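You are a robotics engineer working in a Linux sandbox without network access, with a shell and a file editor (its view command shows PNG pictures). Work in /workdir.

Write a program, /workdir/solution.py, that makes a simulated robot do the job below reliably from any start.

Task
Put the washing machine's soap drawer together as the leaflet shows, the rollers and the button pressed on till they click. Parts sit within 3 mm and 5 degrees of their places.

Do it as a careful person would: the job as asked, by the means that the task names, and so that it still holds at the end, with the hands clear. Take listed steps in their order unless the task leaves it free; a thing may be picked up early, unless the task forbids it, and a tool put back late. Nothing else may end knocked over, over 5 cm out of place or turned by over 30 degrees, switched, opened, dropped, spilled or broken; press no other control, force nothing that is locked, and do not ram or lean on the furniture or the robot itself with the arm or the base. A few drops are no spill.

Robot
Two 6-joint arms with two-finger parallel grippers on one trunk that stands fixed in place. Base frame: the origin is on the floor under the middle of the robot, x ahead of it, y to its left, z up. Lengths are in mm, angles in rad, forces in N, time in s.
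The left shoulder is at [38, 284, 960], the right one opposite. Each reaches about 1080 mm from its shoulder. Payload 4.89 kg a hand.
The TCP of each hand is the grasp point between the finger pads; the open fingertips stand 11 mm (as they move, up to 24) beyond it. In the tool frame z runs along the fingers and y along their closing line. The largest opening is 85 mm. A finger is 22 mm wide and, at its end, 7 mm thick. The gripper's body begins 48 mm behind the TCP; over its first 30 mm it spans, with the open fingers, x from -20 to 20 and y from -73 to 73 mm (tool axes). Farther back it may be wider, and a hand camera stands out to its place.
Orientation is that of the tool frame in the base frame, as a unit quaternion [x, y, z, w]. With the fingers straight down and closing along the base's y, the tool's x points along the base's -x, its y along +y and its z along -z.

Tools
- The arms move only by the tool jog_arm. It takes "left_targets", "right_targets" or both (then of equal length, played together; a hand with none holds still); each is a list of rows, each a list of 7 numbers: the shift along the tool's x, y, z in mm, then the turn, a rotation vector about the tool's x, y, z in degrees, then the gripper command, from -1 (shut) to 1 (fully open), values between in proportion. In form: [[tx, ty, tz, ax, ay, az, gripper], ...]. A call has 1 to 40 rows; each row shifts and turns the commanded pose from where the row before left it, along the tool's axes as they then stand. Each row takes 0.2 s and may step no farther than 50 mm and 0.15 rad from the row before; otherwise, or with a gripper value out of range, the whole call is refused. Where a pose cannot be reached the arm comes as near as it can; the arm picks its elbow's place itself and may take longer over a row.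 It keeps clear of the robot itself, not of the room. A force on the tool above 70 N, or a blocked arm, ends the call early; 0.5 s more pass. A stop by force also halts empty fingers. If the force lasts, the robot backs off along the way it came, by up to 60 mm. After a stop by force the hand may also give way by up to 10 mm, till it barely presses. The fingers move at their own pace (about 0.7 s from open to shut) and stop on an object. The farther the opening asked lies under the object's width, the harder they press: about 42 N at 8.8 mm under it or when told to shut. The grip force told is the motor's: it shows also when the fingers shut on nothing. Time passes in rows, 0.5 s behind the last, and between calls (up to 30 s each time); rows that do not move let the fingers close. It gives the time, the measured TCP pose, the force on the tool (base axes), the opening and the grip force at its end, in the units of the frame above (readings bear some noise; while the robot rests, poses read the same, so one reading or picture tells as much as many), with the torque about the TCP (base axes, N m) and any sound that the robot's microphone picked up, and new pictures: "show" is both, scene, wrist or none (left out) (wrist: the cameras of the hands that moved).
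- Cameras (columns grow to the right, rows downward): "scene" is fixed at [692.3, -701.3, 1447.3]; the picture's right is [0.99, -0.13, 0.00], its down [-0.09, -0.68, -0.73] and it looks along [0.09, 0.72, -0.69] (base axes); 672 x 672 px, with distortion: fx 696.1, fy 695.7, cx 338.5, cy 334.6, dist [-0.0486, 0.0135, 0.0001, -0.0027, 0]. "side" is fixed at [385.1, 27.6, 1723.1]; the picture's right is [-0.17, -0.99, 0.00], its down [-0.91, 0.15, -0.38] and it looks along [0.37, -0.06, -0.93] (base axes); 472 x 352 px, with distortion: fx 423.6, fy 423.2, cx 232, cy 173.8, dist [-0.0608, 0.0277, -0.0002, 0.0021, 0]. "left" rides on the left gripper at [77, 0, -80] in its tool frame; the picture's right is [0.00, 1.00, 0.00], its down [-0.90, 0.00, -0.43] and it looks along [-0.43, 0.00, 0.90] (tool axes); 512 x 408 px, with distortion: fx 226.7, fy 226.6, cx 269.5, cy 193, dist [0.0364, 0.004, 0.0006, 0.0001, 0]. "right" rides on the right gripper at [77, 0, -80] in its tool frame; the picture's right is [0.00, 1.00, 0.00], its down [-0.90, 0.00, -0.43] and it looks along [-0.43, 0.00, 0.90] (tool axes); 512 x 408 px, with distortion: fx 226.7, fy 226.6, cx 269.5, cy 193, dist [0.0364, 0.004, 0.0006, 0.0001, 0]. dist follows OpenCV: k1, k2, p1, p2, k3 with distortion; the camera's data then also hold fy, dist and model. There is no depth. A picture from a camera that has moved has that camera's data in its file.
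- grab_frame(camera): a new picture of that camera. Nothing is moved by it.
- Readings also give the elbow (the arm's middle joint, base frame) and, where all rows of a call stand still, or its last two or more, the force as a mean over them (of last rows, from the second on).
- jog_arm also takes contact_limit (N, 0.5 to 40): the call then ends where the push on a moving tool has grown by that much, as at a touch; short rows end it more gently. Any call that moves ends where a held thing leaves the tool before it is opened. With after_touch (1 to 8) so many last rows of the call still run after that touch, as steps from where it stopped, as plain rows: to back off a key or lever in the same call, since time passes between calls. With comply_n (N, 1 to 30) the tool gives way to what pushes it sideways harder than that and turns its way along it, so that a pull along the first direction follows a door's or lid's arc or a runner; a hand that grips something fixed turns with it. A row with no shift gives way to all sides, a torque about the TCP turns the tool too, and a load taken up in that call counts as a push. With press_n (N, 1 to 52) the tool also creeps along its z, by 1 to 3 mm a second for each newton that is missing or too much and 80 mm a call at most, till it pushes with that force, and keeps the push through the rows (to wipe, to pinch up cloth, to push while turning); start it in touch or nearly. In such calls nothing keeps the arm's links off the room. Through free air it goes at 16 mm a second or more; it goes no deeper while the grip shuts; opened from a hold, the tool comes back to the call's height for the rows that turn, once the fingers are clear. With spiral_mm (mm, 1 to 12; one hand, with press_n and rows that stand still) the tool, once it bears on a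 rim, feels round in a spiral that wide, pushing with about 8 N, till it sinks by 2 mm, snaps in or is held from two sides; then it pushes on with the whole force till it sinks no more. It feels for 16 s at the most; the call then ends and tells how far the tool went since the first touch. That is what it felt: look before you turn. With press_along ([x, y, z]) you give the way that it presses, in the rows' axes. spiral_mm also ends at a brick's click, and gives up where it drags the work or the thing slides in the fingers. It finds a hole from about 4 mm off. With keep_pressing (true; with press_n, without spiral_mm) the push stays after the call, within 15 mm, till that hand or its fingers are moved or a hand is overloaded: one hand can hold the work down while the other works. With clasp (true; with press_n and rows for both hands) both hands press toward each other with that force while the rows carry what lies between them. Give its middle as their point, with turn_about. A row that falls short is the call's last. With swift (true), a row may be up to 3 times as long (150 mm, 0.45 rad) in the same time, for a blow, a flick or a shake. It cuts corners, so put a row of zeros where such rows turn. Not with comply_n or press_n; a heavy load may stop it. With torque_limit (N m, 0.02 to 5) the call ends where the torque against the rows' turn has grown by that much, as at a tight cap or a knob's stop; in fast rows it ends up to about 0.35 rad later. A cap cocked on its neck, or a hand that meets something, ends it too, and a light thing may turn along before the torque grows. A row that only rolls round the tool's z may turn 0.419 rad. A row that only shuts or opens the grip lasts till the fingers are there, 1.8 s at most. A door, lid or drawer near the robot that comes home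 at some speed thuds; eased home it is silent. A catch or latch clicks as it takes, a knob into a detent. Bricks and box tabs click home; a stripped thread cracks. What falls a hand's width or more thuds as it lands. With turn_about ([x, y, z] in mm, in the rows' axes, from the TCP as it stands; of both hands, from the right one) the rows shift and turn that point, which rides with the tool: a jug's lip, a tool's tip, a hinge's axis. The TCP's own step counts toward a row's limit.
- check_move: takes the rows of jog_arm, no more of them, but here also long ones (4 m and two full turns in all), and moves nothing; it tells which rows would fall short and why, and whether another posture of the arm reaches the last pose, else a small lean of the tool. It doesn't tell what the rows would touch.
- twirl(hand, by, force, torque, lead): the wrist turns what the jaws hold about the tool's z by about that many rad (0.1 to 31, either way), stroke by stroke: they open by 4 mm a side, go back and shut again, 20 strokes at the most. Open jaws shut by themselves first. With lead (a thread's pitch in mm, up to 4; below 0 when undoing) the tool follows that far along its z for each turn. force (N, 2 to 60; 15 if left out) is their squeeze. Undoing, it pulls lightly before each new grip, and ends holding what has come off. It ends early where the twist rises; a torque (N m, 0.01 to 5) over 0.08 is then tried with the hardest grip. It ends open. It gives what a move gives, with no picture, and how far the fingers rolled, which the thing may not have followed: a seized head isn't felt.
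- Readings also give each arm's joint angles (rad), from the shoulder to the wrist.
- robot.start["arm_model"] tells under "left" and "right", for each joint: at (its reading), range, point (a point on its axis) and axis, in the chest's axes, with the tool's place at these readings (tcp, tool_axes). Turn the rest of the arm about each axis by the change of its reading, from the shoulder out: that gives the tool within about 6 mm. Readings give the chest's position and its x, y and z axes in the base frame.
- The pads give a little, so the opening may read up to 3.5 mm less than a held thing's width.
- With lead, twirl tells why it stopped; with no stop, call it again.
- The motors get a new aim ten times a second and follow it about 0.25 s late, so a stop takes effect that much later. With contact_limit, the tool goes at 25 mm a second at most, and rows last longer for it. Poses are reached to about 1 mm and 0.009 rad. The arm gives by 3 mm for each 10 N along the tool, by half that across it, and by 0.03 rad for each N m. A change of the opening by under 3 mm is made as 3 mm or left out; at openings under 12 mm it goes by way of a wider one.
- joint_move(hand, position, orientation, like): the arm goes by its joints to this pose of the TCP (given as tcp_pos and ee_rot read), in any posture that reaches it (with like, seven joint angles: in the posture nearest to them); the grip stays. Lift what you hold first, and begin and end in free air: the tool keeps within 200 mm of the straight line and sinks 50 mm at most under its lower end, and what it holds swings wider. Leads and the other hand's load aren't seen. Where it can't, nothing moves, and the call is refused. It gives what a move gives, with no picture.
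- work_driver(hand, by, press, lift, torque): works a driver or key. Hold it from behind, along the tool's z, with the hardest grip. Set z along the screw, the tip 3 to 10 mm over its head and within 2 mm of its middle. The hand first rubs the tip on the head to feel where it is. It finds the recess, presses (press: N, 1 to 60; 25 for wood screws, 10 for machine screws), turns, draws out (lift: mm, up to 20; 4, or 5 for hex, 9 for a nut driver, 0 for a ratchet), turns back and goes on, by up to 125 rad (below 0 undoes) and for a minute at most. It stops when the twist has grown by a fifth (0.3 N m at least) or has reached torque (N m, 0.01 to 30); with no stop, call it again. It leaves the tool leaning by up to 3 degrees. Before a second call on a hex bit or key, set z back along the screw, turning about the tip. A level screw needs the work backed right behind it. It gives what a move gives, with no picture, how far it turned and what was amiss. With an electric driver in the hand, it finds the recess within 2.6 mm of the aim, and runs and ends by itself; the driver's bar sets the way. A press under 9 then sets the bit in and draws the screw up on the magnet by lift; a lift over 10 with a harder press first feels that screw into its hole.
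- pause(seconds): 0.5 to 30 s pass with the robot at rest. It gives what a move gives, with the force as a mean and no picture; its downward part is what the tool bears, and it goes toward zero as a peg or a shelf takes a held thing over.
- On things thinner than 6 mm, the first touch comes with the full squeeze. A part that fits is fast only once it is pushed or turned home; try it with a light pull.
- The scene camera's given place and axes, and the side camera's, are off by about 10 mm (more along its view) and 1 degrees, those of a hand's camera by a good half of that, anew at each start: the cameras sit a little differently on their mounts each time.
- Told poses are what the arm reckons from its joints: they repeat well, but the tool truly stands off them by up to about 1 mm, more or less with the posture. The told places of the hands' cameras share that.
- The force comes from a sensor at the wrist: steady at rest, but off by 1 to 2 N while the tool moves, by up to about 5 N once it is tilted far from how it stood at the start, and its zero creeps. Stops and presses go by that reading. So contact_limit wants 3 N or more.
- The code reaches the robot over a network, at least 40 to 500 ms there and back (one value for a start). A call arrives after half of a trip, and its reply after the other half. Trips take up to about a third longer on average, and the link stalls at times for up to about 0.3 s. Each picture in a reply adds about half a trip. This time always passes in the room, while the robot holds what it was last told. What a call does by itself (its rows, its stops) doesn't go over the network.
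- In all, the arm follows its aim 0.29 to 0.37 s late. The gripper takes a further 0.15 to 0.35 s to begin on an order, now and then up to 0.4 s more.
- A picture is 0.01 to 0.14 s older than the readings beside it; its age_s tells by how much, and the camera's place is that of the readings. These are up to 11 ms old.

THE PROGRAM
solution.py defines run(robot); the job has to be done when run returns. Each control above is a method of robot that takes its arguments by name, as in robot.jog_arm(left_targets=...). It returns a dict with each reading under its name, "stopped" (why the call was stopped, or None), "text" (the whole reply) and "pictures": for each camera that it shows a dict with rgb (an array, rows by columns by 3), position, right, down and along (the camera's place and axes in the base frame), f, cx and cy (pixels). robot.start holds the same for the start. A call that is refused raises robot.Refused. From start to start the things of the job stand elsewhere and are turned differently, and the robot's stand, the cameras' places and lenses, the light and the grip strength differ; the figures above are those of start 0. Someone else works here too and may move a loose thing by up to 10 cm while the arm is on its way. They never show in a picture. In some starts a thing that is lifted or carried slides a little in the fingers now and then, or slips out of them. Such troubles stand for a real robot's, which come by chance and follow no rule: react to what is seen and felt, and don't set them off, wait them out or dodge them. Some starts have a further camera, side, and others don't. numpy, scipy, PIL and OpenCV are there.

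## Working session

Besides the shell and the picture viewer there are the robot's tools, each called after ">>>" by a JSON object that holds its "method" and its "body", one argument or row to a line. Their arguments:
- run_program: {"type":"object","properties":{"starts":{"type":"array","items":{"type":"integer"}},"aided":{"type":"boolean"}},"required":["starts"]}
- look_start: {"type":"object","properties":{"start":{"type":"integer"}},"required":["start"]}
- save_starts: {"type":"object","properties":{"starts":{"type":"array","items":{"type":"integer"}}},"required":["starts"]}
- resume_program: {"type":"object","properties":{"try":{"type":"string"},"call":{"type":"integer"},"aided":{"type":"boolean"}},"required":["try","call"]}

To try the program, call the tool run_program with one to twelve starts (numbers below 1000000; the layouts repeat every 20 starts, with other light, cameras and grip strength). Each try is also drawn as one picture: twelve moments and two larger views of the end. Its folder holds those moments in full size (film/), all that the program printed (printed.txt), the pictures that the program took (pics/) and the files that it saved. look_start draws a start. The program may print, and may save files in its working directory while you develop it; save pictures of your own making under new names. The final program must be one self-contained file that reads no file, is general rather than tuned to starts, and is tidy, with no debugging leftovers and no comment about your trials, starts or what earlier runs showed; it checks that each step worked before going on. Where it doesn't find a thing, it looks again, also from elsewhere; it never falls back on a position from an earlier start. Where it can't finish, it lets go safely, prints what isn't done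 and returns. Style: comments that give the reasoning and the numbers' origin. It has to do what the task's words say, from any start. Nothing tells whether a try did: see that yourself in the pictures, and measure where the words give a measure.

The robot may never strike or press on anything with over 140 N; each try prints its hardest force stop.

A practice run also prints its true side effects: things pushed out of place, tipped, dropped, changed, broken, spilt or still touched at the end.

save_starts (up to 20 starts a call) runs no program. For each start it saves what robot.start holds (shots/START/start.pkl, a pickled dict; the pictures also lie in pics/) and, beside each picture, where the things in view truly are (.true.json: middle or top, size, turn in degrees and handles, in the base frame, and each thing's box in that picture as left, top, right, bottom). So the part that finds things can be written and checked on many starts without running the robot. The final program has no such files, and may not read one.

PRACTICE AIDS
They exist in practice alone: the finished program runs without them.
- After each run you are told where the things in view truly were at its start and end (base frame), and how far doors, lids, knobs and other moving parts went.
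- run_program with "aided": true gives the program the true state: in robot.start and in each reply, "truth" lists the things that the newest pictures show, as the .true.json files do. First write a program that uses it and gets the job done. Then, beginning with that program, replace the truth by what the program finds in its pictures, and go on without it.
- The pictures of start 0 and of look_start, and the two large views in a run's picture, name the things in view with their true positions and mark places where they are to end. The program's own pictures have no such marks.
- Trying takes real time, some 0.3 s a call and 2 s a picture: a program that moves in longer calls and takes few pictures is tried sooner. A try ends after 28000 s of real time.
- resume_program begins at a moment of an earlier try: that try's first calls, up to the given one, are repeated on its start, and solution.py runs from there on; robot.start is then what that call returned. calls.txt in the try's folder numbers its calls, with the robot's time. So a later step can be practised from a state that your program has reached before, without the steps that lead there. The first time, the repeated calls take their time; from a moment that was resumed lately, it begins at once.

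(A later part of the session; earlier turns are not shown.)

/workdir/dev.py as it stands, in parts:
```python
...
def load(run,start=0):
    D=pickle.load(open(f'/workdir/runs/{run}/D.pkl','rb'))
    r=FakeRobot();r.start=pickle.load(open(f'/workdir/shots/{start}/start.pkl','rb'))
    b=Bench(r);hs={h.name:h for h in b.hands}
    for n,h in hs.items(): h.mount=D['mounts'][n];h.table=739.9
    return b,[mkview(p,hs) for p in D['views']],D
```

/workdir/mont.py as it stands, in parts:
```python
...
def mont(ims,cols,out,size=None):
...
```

```bash
cd /workdir && cat src/f_bench.py
```

```text
# ---------------------------------------------------------------------------
# Where things are
# ---------------------------------------------------------------------------

BENCH = (540.0, 1020.0, -520.0, 640.0)  # the part of the bench that the arms can work on: x0, x1, y0, y1
CLEAR = 88.0  # height of the way across it: the tallest thing, the panel on its tray, is 72 high


def around(place, reach):
    return place[0] - reach, place[0] + reach, place[1] - reach, place[1] + reach


def labels_match(pose, views):
    """How well the pockets' floors show their colours, which tells the shell's front from its rear."""
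    shares = []
    for view in views:
        for colour, x in POCKETS.items():
            points = apply(pose, box(x + np.linspace(-18, 18, 5), np.linspace(-13, 13, 4), (FLOOR + 1,)))
            points = points[view.shows(points, [(SHELL, pose)])]
            if len(points):
                shares.append(colour_share(view.sample(view.project(points)[None]), colour)[0])
    return float(np.concatenate(shares).mean()) if shares else 0.0


class Bench:
    """The two hands and what they know about the things before them."""

    def __init__(self, robot):
        self.hands = [Hand(robot, "left"), Hand(robot, "right")]
        self.shell = Shell("shell", "white")
        self.trays, self.holders = [], []
        self.snags = []  # (where a thing stood, shape, pose): unseen things that the fingertips met beside it
        self.parts = leaflet_order(self.shell)
        self.sweeps = 0

    def solids(self, *but):
        """(shape, pose) of all that has been found."""
        return [(thing.shape, thing.pose) for thing in [self.shell] + self.parts
                if thing.pose is not None and thing not in but]

    def obstacles(self, thing):
        """(shape, pose) of all that a hand has to keep clear of when it handles the thing."""
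        snags = [snag for place, *snag in self.snags if np.linalg.norm(place - thing.pose[:3, 3]) < 3]
        return self.solids(thing) + self.trays + self.holders + snags

    def set_pose(self, thing, pose):
        """Notes a thing's pose; what is fitted in it goes along."""
        for part in self.parts:
            if part.fitted and part.host is thing:
                self.set_pose(part, pose @ inv(thing.pose) @ part.pose)
        thing.pose = pose

    def park(self, hand):
        """Out of the other arm's way, and off the bench."""
        rest = posed((520, 470 * hand.side, 1000))
        if np.abs(hand.aim - rest).max() > 5:
            hand.move(*hand.route(rest, 900))

    def nearest_hand(self, point):
        return min(self.hands, key=lambda hand: np.linalg.norm(point - hand.base))

    def use(self, hand):
        """Gives the hand the whole bench to itself."""
        for other in self.hands:
            if other is not hand:
                self.park(other)

    def travel(self, hand, goal, load=((0, 0, 35),)):
        """The way to the goal on which the hand and its load (corners in the tool frame) pass over everything."""
        corners = np.vstack([hand_shape(hand.width).corners, ARM.corners, load])
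        hang = max(-(corners @ pose[2, :3]).min() for pose in [hand.aim] + hand.steps(hand.aim, goal))
        return hand.route(goal, hand.table + CLEAR + hang)

    def sweep(self, hand):
        """Pictures of the hand's half of the bench from five places, other ones each time."""
        self.use(hand)
        hand.opening = OPEN
        ys = (450, 400, 270, 140, 80) if hand.side > 0 else (-380, -340, -230, -110, -50)
        inward = (0, 70, -50)[self.sweeps // 2 % 3] * hand.side
        self.sweeps += 1
        return [hand.look(*hand.route(hand.within_reach(posed((x, y - inward, 980))), 900))
                for x, y in zip((640, 860, 760, 640, 850), ys)]

    def look_round(self, hand, point, height):
        """Pictures of the point from four sides."""
        self.use(hand)
        poses = [hand.viewing(point, posed(point, yaw, lean), hand.table + height, slant=6)
                 for yaw, lean in ((40, (-18, -8, 0)), (0, (0, -24, 0)), (-40, (18, -8, 0)), (0, (0, 8, 0)))]
        return [hand.look(*hand.route(pose, pose[2, 3])) for pose in poses]

    def look_at(self, place, height):
        """The same with the nearest hand, which has to be empty."""
        hand = self.nearest_hand(place)
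        hand.opening = OPEN
        return self.look_round(hand, place, height)

    def fit_shell(self, guess, views, sigma, reaches=(5, 3, 2)):
        contents = [(part.shape, guess @ inv(self.shell.pose) @ part.pose) for part in self.parts if part.fitted]
        return Fit(SHELL, guess, views, sigma, reaches, contents)

    def sight_shell(self, view):
        """The shell's fit in one picture, wherever it stands and even if the camera's mount is unknown, or None."""
        sigma = (15, 15, 15, 1.5, 1.5, 5)
        fits = [self.fit_shell(guess @ turn(z=flip), [view], sigma)
                for guess in Matches(SHELL, "white", [(shift(z=TABLE), range(0, 360, 3))], [view], BENCH, 2.5).best(2)
                for flip in (0, 180)]
        if not fits:
            return None
        # The long walls match almost as well when shifted along themselves.
        best = max(fits, key=lambda fit: fit.quality + 0.3 * labels_match(fit.pose, [view]))
        best = max((self.fit_shell(best.pose @ shift(x=x), [view], sigma) for x in (-12, 0, 12)),
                   key=lambda fit: fit.quality)
        return best if best.quality > 0.55 and best.count > 200 and labels_match(best.pose, [view]) > 0.4 else None

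    def calibrate(self, hand, views):
        """Finds the shell in the pictures, then sees it from all round to learn the camera's mount.

        Returns whether the sightings agree; they don't if the shell was moved meanwhile.
        """
        sighted = [(fit.quality * fit.count, fit.pose, view) for view in views for fit in [self.sight_shell(view)] if fit]
        sightings, misses = [], np.zeros(0)
        if sighted:
            _, self.shell.pose, view = max(sighted, key=lambda entry: entry[0])
            sightings.append((view, inv(view.camera) @ self.shell.pose))
        if self.shell.pose is None:
            return False
        # Rolling the hand shows the mount's errors across the fingers, leaning it those along them.
        for yaw, lean in ((0, (0, -22, 0)), (0, (20, 0, 0)), (0, (-20, 0, 0)), (0, (0, 14, 0)),
                          (65, (0, -10, 0)), (120, (0, -10, 0)), (-65, (0, -10, 0)), (-120, (0, -10, 0))):
            middle = apply(self.shell.pose, SHELL.middle)
            view = hand.look(hand.viewing(middle, posed(middle, yaw * hand.side, lean), 910, slant=6))
            fit = self.fit_shell(self.shell.pose, [view], (10, 10, 10, 1.5, 1.5, 2), (10, 6, 3, 2))
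            if fit.quality < 0.6:
                fit = self.sight_shell(view)
            if fit:
                sightings.append((view, inv(view.camera) @ fit.pose))
                self.shell.pose, misses = solve_mount(hand, sightings)
        note("calib", hand.name, misses, self.shell.pose, hand.mount)
        if np.sum(misses < 1.5) < 7 or misses.max() > 4:
            hand.mount = np.eye(4)
            return False
        hand.table = self.shell.pose[2, 3]
        return True

    def survey(self):
        """Calibrates both cameras, and finds the shell, the trays and the parts."""
        views = []
        for hand in self.hands:
            for _ in range(4):
                sweep = self.sweep(hand)
                if self.calibrate(hand, sweep):
                    break
            else:
                raise Trouble("the shell was not found")
            views += sweep
        self.find_loose(views)
        self.holders = [(HOLDER, part.pose) for part in self.parts if part.shape is PLATE and part.pose is not None]

    def refit_shell(self, views):
        """Refines the shell's pose, level on the bench. Returns whether it is still about where it was."""
        guess = shift(*self.shell.pose[:2, 3], views[0].hand.table) @ turn(z=yaw_of(self.shell.pose))
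        fit = self.fit_shell(guess, views, (3, 3, 0.2, 0.05, 0.05, 1.5))
        if fit.quality < 0.75:
            wider = self.fit_shell(guess, views, (8, 8, 0.2, 0.05, 0.05, 4), (14, 8, 5, 3, 2))
            fit = wider if wider.quality > fit.quality + 0.05 else fit
        note("shell", fit.quality, fit.count, step_between(self.shell.pose, fit.pose, SHELL.middle))
        if fit.quality > 0.6:
            self.set_pose(self.shell, fit.pose)
        return fit.quality > 0.6

    def find_shell(self, hand):
        """Looks for a shell that has been moved."""
        for height in (220, 280):
            views = self.look_round(hand, apply(self.shell.pose, SHELL.middle), height)
            fits = [fit for fit in map(self.sight_shell, views) if fit]
            note("find shell", [(f.quality, f.count, f.pose) for f in fits])
            if fits:
                self.set_pose(self.shell, max(fits, key=lambda fit: fit.quality).pose)
                if self.refit_shell(views):
                    return
        raise Trouble("the shell was not found")

    def fit(self, thing, guess, views, slack=4.0):
        """The thing's fit near the guess, with a merit that also counts its colour.

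        It is taken to stand level, unless a tilt (it may rest on a tray's rim) fits clearly better.
        """
        middle = apply(guess, thing.shape.middle)
        others = [(shape, pose) for shape, pose in self.solids(thing)
                  if np.linalg.norm(apply(pose, shape.middle) - middle) < shape.radius + thing.shape.radius + 60]
        outline = apply(guess, thing.shape.points[::7])
        views = sorted(views, key=lambda view: np.linalg.norm(view.camera[:3, 3] - middle)
                       / (view.shows(outline, others).mean() + 0.01))[:5]
        angle = min(8.0, math.degrees(slack / thing.shape.radius))
        fit = Fit(thing.shape, guess, views, (slack, slack, 3, 0.05, 0.05, angle), (5, 3, 2), others)
        if isinstance(thing, Part) and fit.quality > 0.2:
            tilted = Fit(thing.shape, fit.pose, views, (3, 3, 3, 8, 8, 4), (4, 3, 2), others)
            if tilted.quality > fit.quality + 0.04 and np.linalg.norm(rotvec(tilted.pose @ inv(fit.pose))[:2]) > 3:
                fit = tilted
        return self.rate(thing, fit, views, others)

    def rate(self, thing, fit, views, others):
        """Gives the fit a merit from 0 to 1: it needs edges in place, enough of them, and its colour within them."""
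        fit.colour = colour_match(thing.shape, thing.colour, fit.pose, views, others)
        fit.merit = (fit.quality * min(1.0, fit.colour / 0.55) * min(1.0, fit.count / 30)
                     * (1 - 0.5 * surround_match(thing.shape, thing.colour, fit.pose, views)))
        return fit

    def overlaps(self, part, pose, solids, share=0.04):
        """Whether more than that share of the part would take up the room of one of the solids."""
        inside = apply(pose, part.shape.skin - 1.4 * part.shape.skin_normals)
        return any(np.mean(shape.depth(apply(inv(other), inside)) > 0) > share for shape, other in solids)

    def can_lie(self, part, pose, table):
        """Whether the part would rest on something without sinking into it. The trays are known less well."""
        points = apply(pose, np.vstack([part.shape.points, part.shape.skin]))
        height, solids = points[:, 2].min() - table, self.solids(part)
        gaps = [-shape.depth(apply(inv(other), points)).max() for shape, other in solids + self.trays + self.holders]
        return (height > -3 and min(height, *gaps) < 3
                and not self.overlaps(part, pose, solids) and not self.overlaps(part, pose, self.trays, 0.1))

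    def search(self, part, views, area):
        """All fits of the part standing upright on the bench or a tray in the area, the best first."""
        big, solids = part.shape.radius > 60, self.solids(part)
        yaws = np.arange(0, 360 / part.fold, 2 if big else 6) if part.fold < ROUND else [0]
        rests = [(shift(z=views[0].hand.table + FLOOR / 2), yaws)]
        guesses = Matches(part.shape, part.colour, rests, views, area, 2.5 if big else 1.5).best(2 if big else 8, solids)
        if part.fold == 1:
            guesses += [guess @ turn(z=180) for guess in guesses]
        fits = [self.fit(part, guess, views) for guess in guesses]
        # Few edge points, as at the rim of a single picture, are more easily matched by chance.
        return sorted((fit for fit in fits if not self.overlaps(part, fit.pose, solids)),
                      key=lambda fit: -fit.merit * fit.count ** 0.15)

    def search_fallen(self, part, views, area):
        """The best fit of the part in the area, lying or leaning in any way and on anything."""
        shape, table, solids = part.shape, views[0].hand.table, self.solids(part)
        for view in views:
            view.explain(solids + self.trays + self.holders)
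        step, rests = 45 if shape.radius < 20 else 18, []
        for tilt in range(0, 181, step):
            on_end = tilt % 180 == 0
            for spin in [0] if on_end else np.arange(0, 360 / part.fold, 22.5):
                rest = turn(y=tilt) @ turn(z=spin) @ shift(*-shape.middle)
                yaws = np.arange(0, 360 / part.fold if on_end else 360, min(step, 30))
                rests.append((shift(z=table - lowest(shape, rest)) @ rest, yaws))
        matches = Matches(shape, part.colour, rests, views, area, np.clip(shape.radius / 13, 1.5, 5), heights=15, doubt=2)
        guesses = matches.best(6, apart=max(shape.radius / 2, 12), variants=8, least=0.08)
        guesses += [shift(z=z) @ part.home for z in range(0, part.entry + 4, 6)]
        size = max(1, round(shape.radius / 50))  # the steps above leave the panel's ends twice as far off

        def fit_from(guess):
            fit = Fit(shape, guess, views, (6, 6, 6, 15, 15, 15), (14, 7, 4, 3, 2)[2 - size:], solids)
            self.rate(part, fit, views, solids)
            fit.merit *= part.is_in_line(fit.pose) or self.can_lie(part, fit.pose, table)
            return fit

        # Parallel edges hold a fit in the wrong place, and some parts look much the same when turned over.
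        nudges = np.kron(np.diag([4 * size, 4 * size, 5 * size, 12, 12, 12]), [[1], [-1]])
        flips = [nudged(np.eye(4), np.r_[0, 0, 0, flip], shape.middle) for flip in (90 * X, 180 * X, 270 * X, 180 * Y)]
        flips += [nudged(np.eye(4), np.r_[0, 0, 0, flip], shape.skin.mean(0)) for flip in (180 * Y, 180 * UP)]
        fits = [fit_from(guess) for guess in guesses]
        for _ in range(1 + size):
            for fit in sorted(fits, key=lambda fit: -fit.merit)[:2]:
                fits += [fit_from(nudged(fit.pose, nudge, apply(fit.pose, shape.middle))) for nudge in nudges]
                fits += [fit_from(fit.pose @ flip) for flip in flips]
        # Of fits in one place that are about as good, the true one accounts for the most edges.
        best = max(fits, key=lambda fit: fit.merit)
        return max((fit for fit in fits if fit.merit >= 0.8 * best.merit
                    and np.linalg.norm(step_between(best.pose, fit.pose, shape.middle)[:3]) < 15),
                   key=lambda fit: fit.count * (fit.quality - 0.5))

    def find_loose(self, views):
        """Finds the trays and all parts that are still to be fitted."""
        self.trays = find_trays(views, BENCH, self.shell.pose[2, 3])
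        loose = [part for part in self.parts if not part.fitted]
        for part in loose:
            part.pose = None
        # Big and brightly coloured parts first: their holes and walls could pass for the small plain ones.
        for part in sorted(loose, key=lambda part: (part.colour in ("grey", "black") or part.shape is TUBE,
                                                    -len(part.shape.skin))):
            fits = self.search(part, views, BENCH)
            note("find", part.name, [(f.merit, f.quality, f.colour, f.count, f.pose) for f in fits[:2]])
            if fits and fits[0].merit > 0.35:
                part.pose = fits[0].pose

    def find_fallen(self, part, place):
        """The part's pose near the place, however it lies, or None. A find has to hold up in a closer look."""
        for height, reach, quality in ((200, 130, 0.55), (150, 15, 0.6)):
            views = self.look_at(place, height)
            if np.linalg.norm(place - self.shell.pose[:3, 3]) < 160 and not self.refit_shell(views):
                self.find_shell(views[0].hand)
            fit = self.search_fallen(part, views, around(place, reach))
            note("fallen", part.name, fit.merit, fit.quality, fit.colour, fit.count, apply(fit.pose, part.shape.middle), tilt_of(fit.pose), fit.pose[:3, 2])
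            if fit.merit < 0.33 or fit.quality < quality:
                return None
            place = apply(fit.pose, part.shape.middle)
        # A round part is given the spin at which the fingers close on it level.
        return fit.pose @ turn(z=math.degrees(math.atan2(fit.pose[2, 1], fit.pose[2, 0])) * (part.fold == ROUND))

    def look_for(self, part):
        """Looks for a loose part round the place where it was last, then all over the bench.

        It may have been moved by up to 10 cm. One that no hand has lifted is first looked for standing upright.
        """
        last, part.pose = part.pose, None
        place = part.home[:3, 3] if last is None else np.r_[last[:2, 3], TABLE + 20]
        if last is not None and not part.astray:
            fits = self.search(part, self.look_at(place, 200), around(place, 130))
            note("look for", part.name, [(f.merit, f.quality, f.colour, f.count, f.pose) for f in fits[:2]])
            if fits and fits[0].merit > 0.5:
                part.pose = fits[0].pose
        for _ in range(2):
            if part.pose is None and not part.astray:
                self.find_loose([view for hand in self.hands for view in self.sweep(hand)])
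        grid = box((660, 840), range(-400, 601, 200), (TABLE + 20,))
        for spot in [place] + sorted(grid, key=lambda spot: np.linalg.norm(spot - place)):
            if part.pose is None:
                part.astray, part.pose = True, self.find_fallen(part, spot)
        if part.pose is not None and last is not None:
            part.stayed = np.linalg.norm((part.pose - last)[:2, 3]) < 2
        return part.pose is not None
```

```bash
cd /workdir && cat exp6.py; echo ------; cat exp9.py; echo -----; cat exp11.py; echo ----; cat dbg.py; ls runs | tail -40; nproc
```

```text
RESUME=None
_run=run;_fit=Job.fit_in;_init0=Job.__init__;_draw=Job.draw_shell_nearer;_over=Job.look_over;_survey=Job.survey
JOB=[]
def _i(self,robot): _init0(self,robot);JOB.append(self)
def _fi(self,p):
    if RESUME and p.done and not getattr(self,'over',0): return
    checkpoint(self,p.name);_fit(self,p)
def _d(self):
    self.s0=self.shell.pose
    if RESUME and any(p.fitted for p in self.parts): return
    checkpoint(self,'draw');_draw(self)
def _o(self): self.over=1;checkpoint(self,'end');_over(self)
Job.__init__=_i;Job.fit_in=_fi;Job.draw_shell_nearer=_d;Job.look_over=_o
if RESUME: Job.survey=lambda self: restore(self,*RESUME)
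def run(robot):
    t0=time.time()
    try: _run(Counting(robot))
    finally:
        b=JOB[0];dump(mounts={h.name:h.mount for h in b.hands},shell=b.shell.pose,shell0=getattr(b,'s0',None))
    print('real',round(time.time()-t0),'cpu',round(time.process_time()),'views',len(VIEWS))
------
# induced drops, then the real recovery
SHARE=0.45
_place=Job.place;DROP={};RES=[]
def _pl(self,load):
    p,hand=load.thing,load.hand
    if DROP.pop(p.name,None):
        like,_=self.turn_for(load,p.home,p.spare)
        high=max(p.entry+15,hand.table+CLEAR-p.home[2,3])
        goal=hand.within_reach(load.tool_for(shift(z=high)@p.home@like))
        rows=hand.rows(self.travel(hand,goal,load.corners),SPEED)
        n=int(min(RNG.uniform(0,1.2),1)*len(rows))
        hand.opening=min(OPEN,load.width+14)
        rows=(rows+[hand.row()]*2)[:n+2]
        for r in rows[max(n-2,0):]: r[6]=2*hand.opening/OPEN-1
        hand.jog(rows);hand.jog([hand.row()]*3)
        note('DROP',p.name,load.pose,n,len(rows));RES.append(p.name)
        raise Trouble('dropped on purpose')
    _place(self,load)
Job.place=_pl
_ff=Job.find_fallen
def _f2(self,part,place):
    self.nf=getattr(self,'nf',0)+1
    if self.nf>9: return None
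    r=_ff(self,part,place);T=[(t['centre'],t['tilt']) for t in VIEWS[-1]['truth'] or [] if t['name']==TN[self.parts.index(part)]]
    note('   truth',T);return r
Job.find_fallen=_f2
TN=['pink bleach insert','blue softener insert','white siphon tube','white siphon tube','pink bleach cover','blue softener cover','grey prewash comb','blue liquid flap','black guide roller','black guide roller','orange release button','white front panel']
def run(robot):
    global RNG
    b=Job(Counting(robot));t0=time.time()
    RNG=np.random.default_rng(int(robot.start['pictures']['scene']['rgb'].astype(int).sum()))
    for p in b.parts: DROP[p.name]=RNG.random()<SHARE
    try:
        b.survey();b.draw_shell_nearer()
        for p in b.parts:
            if p.host is not b.shell and not p.host.done: continue
            checkpoint(b,p.name);b.nf=0;t1=time.time()
            try: b.fit_in(p)
            except Trouble as e: print(e)
            if p.name in RES: print('RESULT',p.name,p.done,round(time.time()-t1),'s')
        b.look_over() if all(p.done for p in b.parts) else 0
    except Trouble as e: print('TROUBLE',e)
    finally: dump(mounts={h.name:h.mount for h in b.hands},shell=b.shell.pose)
    b.withdraw()
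    print('real',round(time.time()-t0),'not done',[p.name for p in b.parts if not p.done])
-----
def run(robot):
    b=Job(Counting(robot));D=pickle.load(open('/workdir/rp6518.pkl','rb'));t0=time.time()
    for h,(m,t) in zip(b.hands,D['m']): h.mount,h.table=m,t
    b.trays=[(tray(*c),p) for c,p in D['trays']]
    b.holders=[(HOLDER,q) for p,q in zip(b.parts,D['parts']) if p.shape is PLATE]
    b.shell.pose=shift(799.99,-25,739.39)@turn(z=-5.43)
    for q in b.parts[:-1]: q.pose=q.home;q.fitted=q.done=q.clicked=True
    p=b.parts[-1];p.astray=True
    try: b.fit_in(p);b.look_over()
    except Trouble as e: print('TROUBLE',e)
    finally: dump(mounts={h.name:h.mount for h in b.hands},shell=b.shell.pose)
    b.withdraw();print('real',round(time.time()-t0),p.done)
----

# ---- development only ----
import pickle, time
np.set_printoptions(precision=2, suppress=True, linewidth=220)
def _f(a):
    if isinstance(a, np.ndarray) and a.shape == (4, 4):
        if a[2, 2] < -0.3: return '<%.1f %.1f %.1f yaw %.1f lean %s>' % (*a[:3, 3], yaw_of(turn(*-lean_of(a)) @ a @ DOWN), lean_of(a)[:2].round(1))
        return '<%.2f %.2f %.2f yaw %.2f rv %s>' % (*a[:3, 3], yaw_of(a), rotvec(a @ turn(0, 0, -yaw_of(a)))[:2])
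    if isinstance(a, (float, np.floating)): return '%.2f' % a
    if isinstance(a, (tuple, list)): return '(' + ' '.join(_f(b) for b in a) + ')'
    return str(a)
VIEWS = []
LOG = open("log.txt", "w")
def note(*a):
    if a: print('[%d]' % (len(VIEWS) - 1), *[_f(b) for b in a], file=LOG, flush=True)
_vi = View.__init__
def _init(self, picture, hand, tool, width):
    _vi(self, picture, hand, tool, width)
    self.index = len(VIEWS)
    VIEWS.append(dict(picture, hand=hand.name, tcp=tool[:3, 3].copy(), R=tool[:3, :3].copy(), w=width, mount=hand.mount.copy(),
                      truth=hand.reply.get('truth') if hasattr(hand, 'reply') else None))
View.__init__ = _init
def dump(**extra): pickle.dump(dict(views=VIEWS, **extra), open('D.pkl', 'wb'))
class Counting:
    def __init__(s, robot): s._r = robot; s.n = 0; s.start = robot.start; s.Refused = robot.Refused
    def __getattr__(s, name):
        f = getattr(s._r, name)
        def call(*a, **k):
            s.n += 1; return f(*a, **k)
        return call
STATES = {}
def checkpoint(b, tag):
    n = b.hands[0].robot.n
    STATES[n] = dict(tag=tag, hands=[{k: getattr(h, k) for k in ('mount', 'table', 'aim', 'opening')} for h in b.hands], shell=b.shell.pose,
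                     parts=[(p.pose, p.fitted) for p in b.parts], trays=b.trays)
    STATES[n]['holders'] = [p for s, p in b.holders]
    STATES[n]['trays'] = [(s.corners.max(0)[:2], p) for s, p in b.trays]
    note('checkpoint', n, tag); pickle.dump(STATES, open('S.pkl', 'wb'))
def restore(b, run, n):
    s = pickle.load(open('/workdir/runs/%s/S.pkl' % run, 'rb'))[n]
    for h, d in zip(b.hands, s['hands']): h.__dict__.update(d)
    b.shell.pose = s['shell']; b.trays = [(tray(*c), p) for c, p in s['trays']]
    for p, (pose, f) in zip(b.parts, s['parts']): p.pose, p.fitted = pose, f
    b.hands[0].robot.n = n; b.holders = [(HOLDER, p) for p in s.get('holders', [])]
    for p in b.parts: p.done = p.astray = p.clicked = p.fitted
_ll = Load.look
def _look(self, *a, **k):
    v = _ll(self, *a, **k)
    VIEWS[-1]['belief'] = (self.thing.name, v.tool @ self.held, self.taken)
    return v
Load.look = _look
021_start2
021_start4
022_start200
022_start201
022_start203
022_start205
023_start3115
023_start3216
024_start3115
025_start3115
026_start201
026_start205
026_start207
026_start210
027_start201
028_start4001
028_start4102
028_start4203
028_start4304
028_start4405
028_start4506
028_start4607
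028_start4708
028_start4809
028_start4910
028_start5011
028_start5112
029_start6013
029_start6114
029_start6215
029_start6316
029_start6417
029_start6518
029_start6619
029_start6720
029_start6821
029_start6922
029_start7023
029_start7124
030_start6518
2
```

```bash
cd /workdir && ls shots | head -40; ls shots/0 shots/0/pics 2>/dev/null; python3 - <<'E'
import json,glob
f=glob.glob('/workdir/shots/1/**/*scene*.true.json',recursive=True)
print(f)
d=json.load(open(f[0]))
for t in (d if isinstance(d,list) else d.get('things',d)): print(t)
E
cat mont.py | head -30
```

```text
0
1
10
11
12
13
14
15
16
17
18
19
2
3
4
5
6
7
8
9
shots/0:
pics
start.pkl

shots/0/pics:
000_left.json
000_left.png
000_left.true.json
000_right.json
000_right.png
000_right.true.json
000_scene.json
000_scene.png
000_scene.true.json
000_side.json
000_side.png
000_side.true.json
['/workdir/shots/1/pics/000_scene.true.json']
{'name': 'soap drawer shell', 'centre': [695.0, 21.0, 765.0], 'size': [204.0, 224.0, 50.0], 'yaw': -179.0, 'tilt': 0, 'foot_top_z': [740.0, 790.0], 'box': [271, 304, 434, 447]}
{'name': 'blue softener insert', 'centre': [824.0, 215.0, 766.0], 'size': [44.0, 56.0, 44.0], 'yaw': -90.0, 'tilt': 0, 'foot_top_z': [744.0, 788.0], 'box': [385, 268, 427, 307]}
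{'name': 'white siphon tube', 'centre': [666.0, 215.0, 774.0], 'size': [16.0, 16.0, 60.0], 'yaw': -90.0, 'tilt': 0, 'foot_top_z': [744.0, 804.0], 'box': [302, 272, 313, 308]}
{'name': 'blue softener cover', 'centre': [736.0, 215.0, 750.0], 'size': [44.0, 56.0, 13.0], 'yaw': -90.0, 'tilt': 0, 'foot_top_z': [744.0, 757.0], 'box': [333, 288, 371, 308]}
{'name': 'pink bleach insert', 'centre': [686.0, 407.0, 762.0], 'size': [44.0, 56.0, 44.0], 'yaw': 83.0, 'tilt': 0, 'foot_top_z': [740.0, 784.0], 'box': [293, 223, 325, 256]}
{'name': 'white siphon tube', 'centre': [666.0, 305.0, 774.0], 'size': [16.0, 16.0, 60.0], 'yaw': -90.0, 'tilt': 0, 'foot_top_z': [744.0, 804.0], 'box': [297, 245, 308, 279]}
{'name': 'pink bleach cover', 'centre': [795.0, 314.0, 750.0], 'size': [44.0, 56.0, 13.0], 'yaw': 165.0, 'tilt': 0, 'foot_top_z': [744.0, 757.0], 'box': [362, 255, 390, 278]}
{'name': 'blue liquid flap', 'centre': [751.0, -281.0, 772.0], 'size': [48.0, 4.0, 56.0], 'yaw': -94.0, 'tilt': 0, 'foot_top_z': [744.0, 800.0], 'box': [429, 518, 444, 582]}
{'name': 'grey prewash comb', 'centre': [758.0, -181.0, 772.0], 'size': [48.0, 4.0, 56.0], 'yaw': -94.0, 'tilt': 0, 'foot_top_z': [744.0, 800.0], 'box': [415, 446, 427, 503]}
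{'name': 'white front panel', 'centre': [823.0, -236.0, 778.0], 'size': [192.0, 21.0, 68.0], 'yaw': -94.0, 'tilt': 0, 'foot_top_z': [744.0, 812.0], 'box': [461, 414, 531, 597]}
{'name': 'black guide roller', 'centre': [698.0, -167.0, 751.0], 'size': [18.0, 18.0, 15.0], 'yaw': -94.0, 'tilt': 0, 'foot_top_z': [744.0, 759.0], 'box': [358, 470, 375, 489]}
{'name': 'black guide roller', 'centre': [691.0, -287.0, 751.0], 'size': [18.0, 18.0, 15.0], 'yaw': -94.0, 'tilt': 0, 'foot_top_z': [744.0, 759.0], 'box': [369, 559, 387, 581]}
{'name': 'orange release button', 'centre': [694.0, -227.0, 752.0], 'size': [22.0, 22.0, 16.0], 'yaw': -94.0, 'tilt': 0, 'foot_top_z': [744.0, 760.0], 'box': [361, 509, 382, 534]}
{'name': 'cup tray', 'centre': [750.0, 260.0, 746.0], 'size': [200.0, 240.0, 12.0], 'yaw': -90.0, 'tilt': 0, 'foot_top_z': [740.0, 752.0], 'box': [281, 251, 440, 320]}
{'name': 'panel tray', 'centre': [754.0, -231.0, 749.0], 'size': [220.0, 220.0, 18.0], 'yaw': -94.0, 'tilt': 0, 'foot_top_z': [740.0, 758.0], 'box': [321, 441, 558, 621]}
import cv2,sys,numpy as np
def mont(ims,cols,out,size=None):
    if size: ims=[cv2.resize(i,size,interpolation=cv2.INTER_AREA) for i in ims]
    h=max(i.shape[0] for i in ims); w=max(i.shape[1] for i in ims)
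    rows=(len(ims)+cols-1)//cols
    M=np.zeros((rows*h,cols*w,3),np.uint8)
    for k,i in enumerate(ims):
        M[k//cols*h:k//cols*h+i.shape[0],k%cols*w:k%cols*w+i.shape[1]]=i
    cv2.imwrite(out,M)
```

```bash
cd /workdir && python3 - <<'E'
import cv2
from mont import mont
ims=[cv2.imread(f'shots/{i}/pics/000_scene.png') for i in range(20)]
mont(ims,5,'v/a.png',size=(380,380))
E
```

```text
(no output)
```

View /workdir/v/a.png

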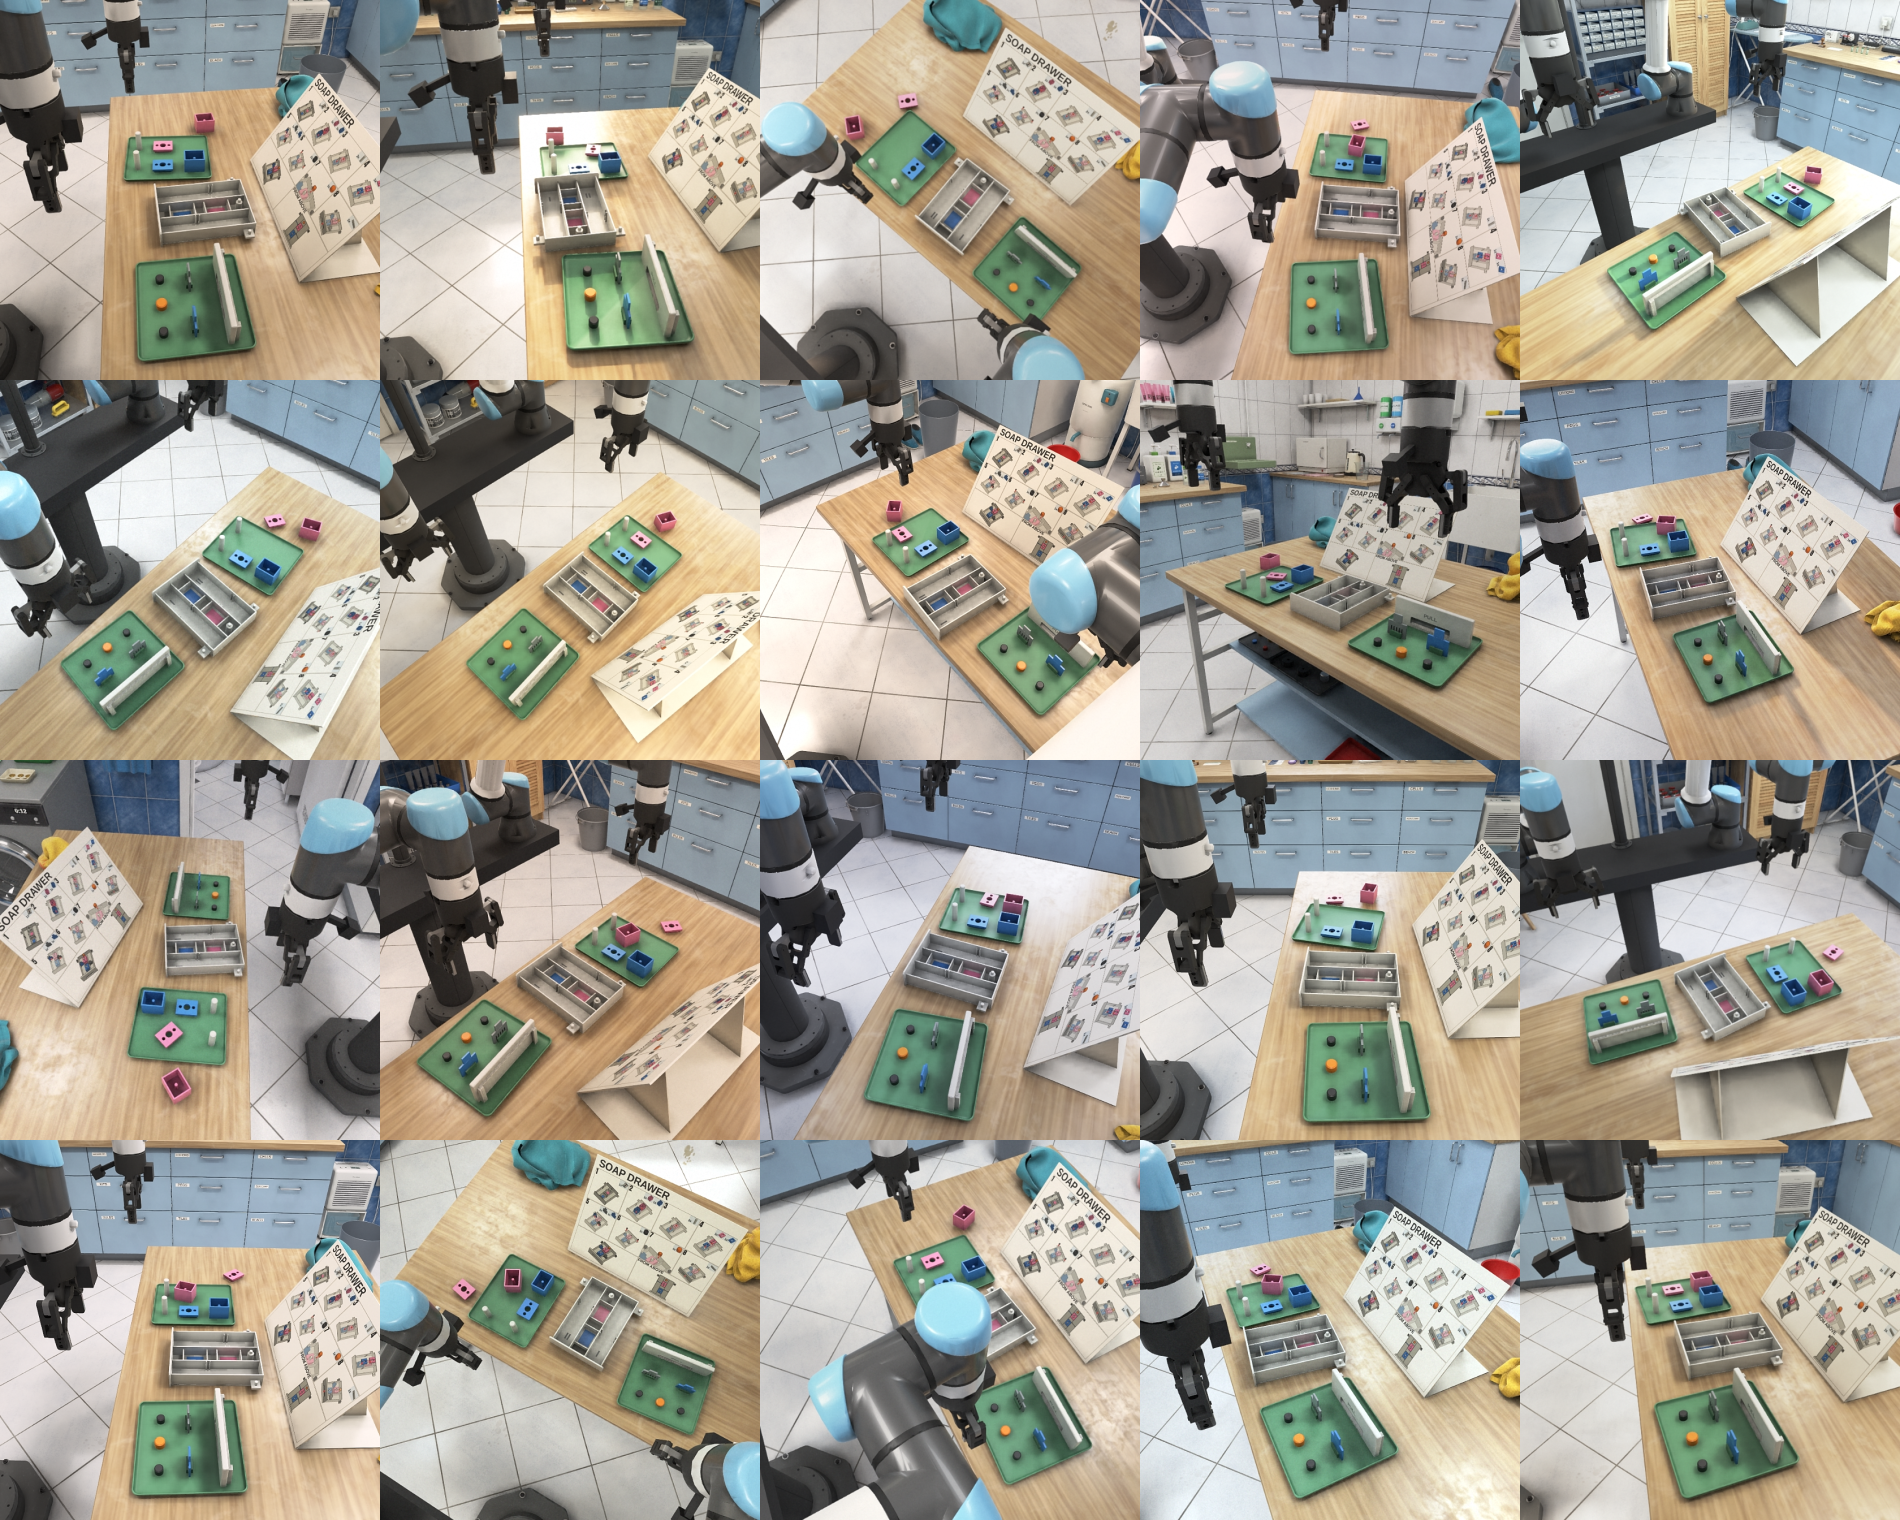

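```bash
cd /workdir && grep -n "def find_trays" -A32 src/d_search.py; cat p2.sh; cat t29.py; cat src/e_hand.py
```

```text
142:def find_trays(views, area, table):
143-    """(shape, pose) of the big green rectangles, each with its x about ahead."""
144-    xs, ys = np.arange(area[0] - 60, area[1] + 60, 2.0), np.arange(area[2] - 60, area[3] + 60, 2.0)
145-    green = (evidence(views, "green", xs, ys, table + 10)[-1] > 0.25).astype(np.uint8)
146-    green = cv2.morphologyEx(cv2.medianBlur(green, 3), cv2.MORPH_CLOSE, np.ones((5, 5)))
147-    trays = []
148-    for outline in cv2.findContours(green, cv2.RETR_EXTERNAL, cv2.CHAIN_APPROX_NONE)[0]:
149-        middle, size, angle = cv2.minAreaRect((outline[:, 0] * 2 + [xs[0], ys[0]]).astype(np.float32))
150-        quarters = round(angle / 90)
151-        if min(size) > 150:
152-            trays.append((tray(*np.roll(size, quarters) / 2 + 1), shift(*middle, table) @ turn(z=angle - 90 * quarters)))
153-    return trays
154-
155-
156-def colour_match(shape, colour, pose, views, others=()):
157-    """How well the shape's visible faces have the colour."""
158-    shares = []
159-    for view in views:
160-        points = apply(pose, shape.skin_seen(apply(inv(pose), view.camera[:3, 3])))
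161-        points = points[view.shows(points, others)]
162-        if len(points):
163-            shares.append(colour_share(view.sample(view.project(points)[None]), colour)[0])
164-    return float(np.concatenate(shares).mean()) if shares else 0.0
165-
166-
167-def surround_match(shape, colour, pose, views):
168-    """How much of the ground just outside the shape's outline has the colour too."""
169-    shares = [np.zeros(1)]
170-    for view in views:
171-        outline = cv2.convexHull(view.project(apply(pose, shape.corners)).round().astype(np.int32))
172-        band = cv2.polylines(np.zeros(view.rgb.shape[:2], np.uint8), [outline], True, 1, 13)
173-        cv2.polylines(cv2.fillConvexPoly(band, outline, 0), [outline], True, 0, 5)
174-        if band.any():
#!/bin/bash
export OMP_NUM_THREADS=1 OPENBLAS_NUM_THREADS=1; s=$1; shift
python3 $s 2 0 "$@" > /tmp/o0 2>&1 &  python3 $s 2 1 "$@" > /tmp/o1 2>&1; wait; cat /tmp/o0 /tmp/o1 | sort -n
from rp import *
mod,rem=int(sys.argv[1]),int(sys.argv[2])
if len(sys.argv)>3: exec(open(sys.argv[3]).read(),dev.__dict__)
b,view=replay('029_start6518');p=b.parts[-1]
b.shell.pose=shift(799.99,-25,739.39)@turn(z=-5.43)
for q in b.parts[:-1]: q.pose=q.home;q.fitted=True
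p.pose=None;p.astray=True
W=[(376,377,378,379),(385,386,387,388),(394,395,396,397),(403,404,405,406),(419,420,421,422),(428,429,430,431),(437,438,439,440),(453,454,455,456),(462,463,464,465),(471,472,473,474),(487,488,489,490),(505,506,507,508)]
C=[(380,382,383,384),(389,391,392,393),(398,400,401,402),(407,409,410,411),(423,425,426,427),(441,443,444,445),(475,477,478,479),(491,493,494,495)]
for k,ns in enumerate(W+C):
    if k%mod!=rem: continue
    vs=[view(i) for i in ns];c=(vs[0].camera[:3,3]+vs[2].camera[:3,3])/2;place=c+[64 if ns in W else 45,0,0];t=time.time()
    f=b.search_fallen(p,vs,around(place,130 if ns in W else 15));m=apply(f.pose,PANEL.middle)
    ok=np.linalg.norm(m-[742,-139.5,780])<4 and f.pose[2,0]>.9 and f.pose[0,2]<-.9
    print(k,'OK ' if ok else '---',ns[0],place[:2],'%.2f %.2f'%(f.merit,f.quality),f.count,m,f.pose[:3,0],f.pose[:3,2],'%.0fs'%(time.time()-t),flush=True)

# ---------------------------------------------------------------------------
# Moving
# ---------------------------------------------------------------------------

DOWN = turn(y=180)      # fingers straight down, closing along y, the camera on the robot's side
OPEN = 85.0
SPEED = 220.0           # mm/s through free air; a row allows 250
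CAMERA = np.array([77.0, 0.0, -80.0])  # in the tool frame
LONGEST_STRETCH = 0.98  # share of the straight arm's length; it leaves the elbow bent by 0.4 rad
WIDEST_ROLL = 165.0     # the last joint's range is 175 degrees either way


class Trouble(Exception):
    """A step did not work out."""


def lean_of(tool):
    """The rotation vector that leans fingers from straight down to where they point."""
    axis = np.cross(-UP, tool[:3, 2])
    return unit(axis) * math.degrees(math.atan2(np.linalg.norm(axis), -tool[2, 2]))


def heading_of(tool):
    return yaw_of(turn(*-lean_of(tool)) @ tool @ DOWN)


def posed(position, yaw=0.0, lean=(0.0, 0.0, 0.0)):
    return shift(*position) @ turn(*lean) @ turn(z=yaw) @ DOWN


class Hand:
    """One arm with its gripper and camera."""

    def __init__(self, robot, name):
        self.robot, self.name = robot, name
        self.side = 1 if name == "left" else -1
        model = robot.start["arm_model"][name]
        points, level_axis = np.array(model["point"]), np.array(model["axis"][1])
        self.base = points[0] + robot.start["chest position"]
        self.offset = abs((points[5] - points[0]) @ level_axis)
        self.upper, self.fore = (np.linalg.norm(np.cross(points[b] - points[a], level_axis)) for a, b in ((1, 3), (3, 4)))
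        self.wrist_link = np.linalg.norm(np.cross(points[6] - points[5], model["axis"][6]))
        self.length = abs((model["tcp"] - points[5]) @ model["axis"][6])
        self.mount = np.eye(4)
        self.table = TABLE
        self.clicks = 0         # how many were heard while this hand moved
        self.read(robot.start)
        self.aim = self.tool  # the commanded pose, from which each call's rows count
        self.opening = min(self.width, OPEN)

    def read(self, reply):
        self.tool = shift(*reply[self.name + "_tcp_pos"])
        self.tool[:3, :3] = Rotation.from_quat(reply[self.name + "_ee_rot"]).as_matrix()
        self.width = reply[self.name + "_grip_width"]
        self.force = np.array(reply.get(self.name + "_mean force", reply[self.name + "_force"]))
        self.reply = reply
        return reply

    def posture(self, tool):
        """For this tool pose: how stretched the arm is, the last joint's roll, and the arm's joints."""
        wrist = apply(tool, [0, 0, -self.length])
        x, y = (wrist - self.base)[:2]
        heading = math.atan2(y, x) + self.side * math.asin(min(1.0, self.offset / math.hypot(x, y)))
        ahead = np.array([math.cos(heading), math.sin(heading), 0.0])
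        sideways = np.cross(UP, ahead)
        link = unit(np.cross(tool[:3, 2], sideways))
        inner_wrist = wrist - self.wrist_link * link
        forearm_end = inner_wrist + self.side * self.offset * sideways
        span = np.linalg.norm(forearm_end - self.base)
        line = (forearm_end - self.base) / span
        part = (span ** 2 + self.upper ** 2 - self.fore ** 2) / (2 * span)
        elbow = self.base + part * line + math.sqrt(max(self.upper ** 2 - part ** 2, 0)) * np.cross(line, sideways)
        roll = math.degrees(math.atan2(-tool[:3, 1] @ link, -tool[:3, 0] @ link))
        return span / (self.upper + self.fore), roll, [elbow, forearm_end, inner_wrist, wrist, apply(tool, [0, 0, -70])]

    def reaches(self, tool):
        stretch, roll, _ = self.posture(tool)
        return stretch <= LONGEST_STRETCH and abs(roll) <= WIDEST_ROLL

    def within_reach(self, tool):
        """The pose, drawn level toward the shoulder as far as need be."""
        inward = unit((self.base - tool[:3, 3]) * [1, 1, 0])
        while self.posture(tool)[0] > LONGEST_STRETCH and np.linalg.norm((tool[:3, 3] - self.base)[:2]) > 400:
            tool = shift(*4 * inward) @ tool
        return tool

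    def coordinates(self, tool):
        """Position, yaw (counted the way that the last joint has to turn) and the lean in the yawed axes.

        Between two poses with the same lean in these terms, what the hand holds stays upright.
        """
        yaw = heading_of(tool)
        yaw += 360 * round((self.posture(tool)[1] - 20 * self.side - yaw) / 360)
        return np.r_[tool[:3, 3], yaw, lean_of(turn(z=-yaw) @ tool)]

    def steps(self, start, goal, speed=SPEED):
        """The way from start to goal as one pose for each row. A row lasts 0.2 s and turns 8.6 degrees at most."""
        start = self.coordinates(start)
        way = self.coordinates(goal) - start
        count = math.ceil(max(np.linalg.norm(way[:3]) / (0.2 * speed), (abs(way[3]) + np.linalg.norm(way[4:])) / 8.0, 1))
        return [shift(*at[:3]) @ turn(z=at[3]) @ turn(*at[4:]) @ DOWN
                for at in (start + way * k / count for k in range(1, count + 1))]

    def rows(self, poses, speed):
        way = [self.aim]
        for goal in poses:
            way += self.steps(way[-1], goal, speed)
        return [self.row(inv(last) @ pose) for last, pose in zip(way, way[1:])]

    def row(self, step=np.eye(4)):
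        return [*step[:3, 3].tolist(), *rotvec(step).tolist(), 2 * self.opening / OPEN - 1]

    def jog(self, rows, **options):
        """Plays the rows, 40 to a call. Returns whether a touch that was felt for ended them."""
        for first in range(0, len(rows), 40):
            batch, last_call = rows[first:first + 40], first + 40 >= len(rows)
            settings = {key: value for key, value in options.items() if last_call or key != "show"}
            try:
                reply = self.read(self.robot.jog_arm(**{self.name + "_targets": batch}, **settings))
            except self.robot.Refused as refusal:
                raise Trouble("the %s hand's move was refused: %s" % (self.name, refusal)) from None
            note(*(["stopped", reply["stopped"], self.tool, self.width, [l for l in reply["text"].split("\n") if "heard" in l]] if reply["stopped"] and "contact_limit" not in options else []))
            self.clicks += "snap" in reply["text"] or "click" in reply["text"]
            for row in batch:
                self.aim = self.aim @ shift(*row[:3]) @ turn(*row[3:6])
            # Under load the arm gives by about half a millimetre for each newton.
            missed = np.linalg.norm(self.tool[:3, 3] - self.aim[:3, 3]) > 8 + np.linalg.norm(self.force)
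            if reply["stopped"] or missed:
                self.aim = self.tool
                if not (reply["stopped"] and "contact_limit" in options):
                    raise Trouble("the %s hand did not get there: %s" % (self.name, reply["stopped"] or "it fell short"))
                return True
        return False

    def move(self, *poses, speed=SPEED, rest=0, **options):
        return self.jog(self.rows(poses, speed) + [self.row()] * rest, **options)

    def grip(self, opening):
        self.opening = float(np.clip(opening, 0, OPEN))
        self.jog([self.row()] * 2)

    def rise(self, height, speed=80.0):
        self.move(self.within_reach(shift(z=height) @ self.aim), speed=speed)

    def push(self, idle, limit, done):
        """Pushes straight down, about 5 N more at each step, till done() or till the force passes the limit.

        idle is the force reading in free air. The hand gives way to what pushes it sideways, except
        for a small share of the push, which keeps a tall part from leaning over.
        """
        for _ in range(60):
            force = self.force - idle
            note("   push", self.tool, force, self.clicks, self.width)
            if done() or force[2] > limit:
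                return
            aside = unit(force[:2]) * max(np.linalg.norm(force[:2]) - 0.12 * force[2], 0)
            self.move(shift(*0.1 * aside, -2.5) @ self.aim, speed=15, rest=1)

    def relax(self):
        """Takes the load off the arm without moving the tool."""
        self.move(self.tool, speed=30)

    def look(self, *poses, **options):
        """Goes through the poses, comes to rest and takes a picture."""
        self.move(*poses, rest=1, show="wrist", **options)
        pictures = self.reply.get("pictures") or {}
        if self.name not in pictures:
            pictures = self.robot.grab_frame(camera=self.name)["pictures"]
        # The joints' play scatters the tool round the commanded pose, so a running mean tells where that is.
        self.aim = nudged(self.aim, 0.35 * step_between(self.aim, self.tool, np.zeros(3)), self.aim[:3, 3])
        return View(pictures[self.name], self, self.tool, self.width)

    def viewing(self, point, tool, height, slant=10.0):
        """A pose turned like tool, with the TCP at that height, whose camera sees the point.

        slant is the line of sight's angle from the fingers; from about 28 degrees on they hide things.
        """
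        sight = tool[:3, :3] @ [-math.sin(math.radians(slant)), 0, math.cos(math.radians(slant))]
        offset = tool[:3, :3] @ CAMERA
        pose = tool.copy()
        pose[:3, 3] = point + sight * (height + offset[2] - point[2]) / sight[2] - offset
        return self.within_reach(pose)

    def route(self, goal, height):
        """The way to the goal: straight up to the height, across within reach, and straight down."""
        up, over = (self.within_reach(shift(z=max(height - pose[2, 3], 0)) @ pose) for pose in (self.aim, goal))
        across = [self.within_reach(pose) for pose in self.steps(up, over, 0.95 * SPEED)]
        way_up = [up] if up[2, 3] > self.aim[2, 3] + 3 else []
        way_down = [over, goal] if over[2, 3] > goal[2, 3] + 3 else [goal]
        return way_up + across[:-1] + way_down
```

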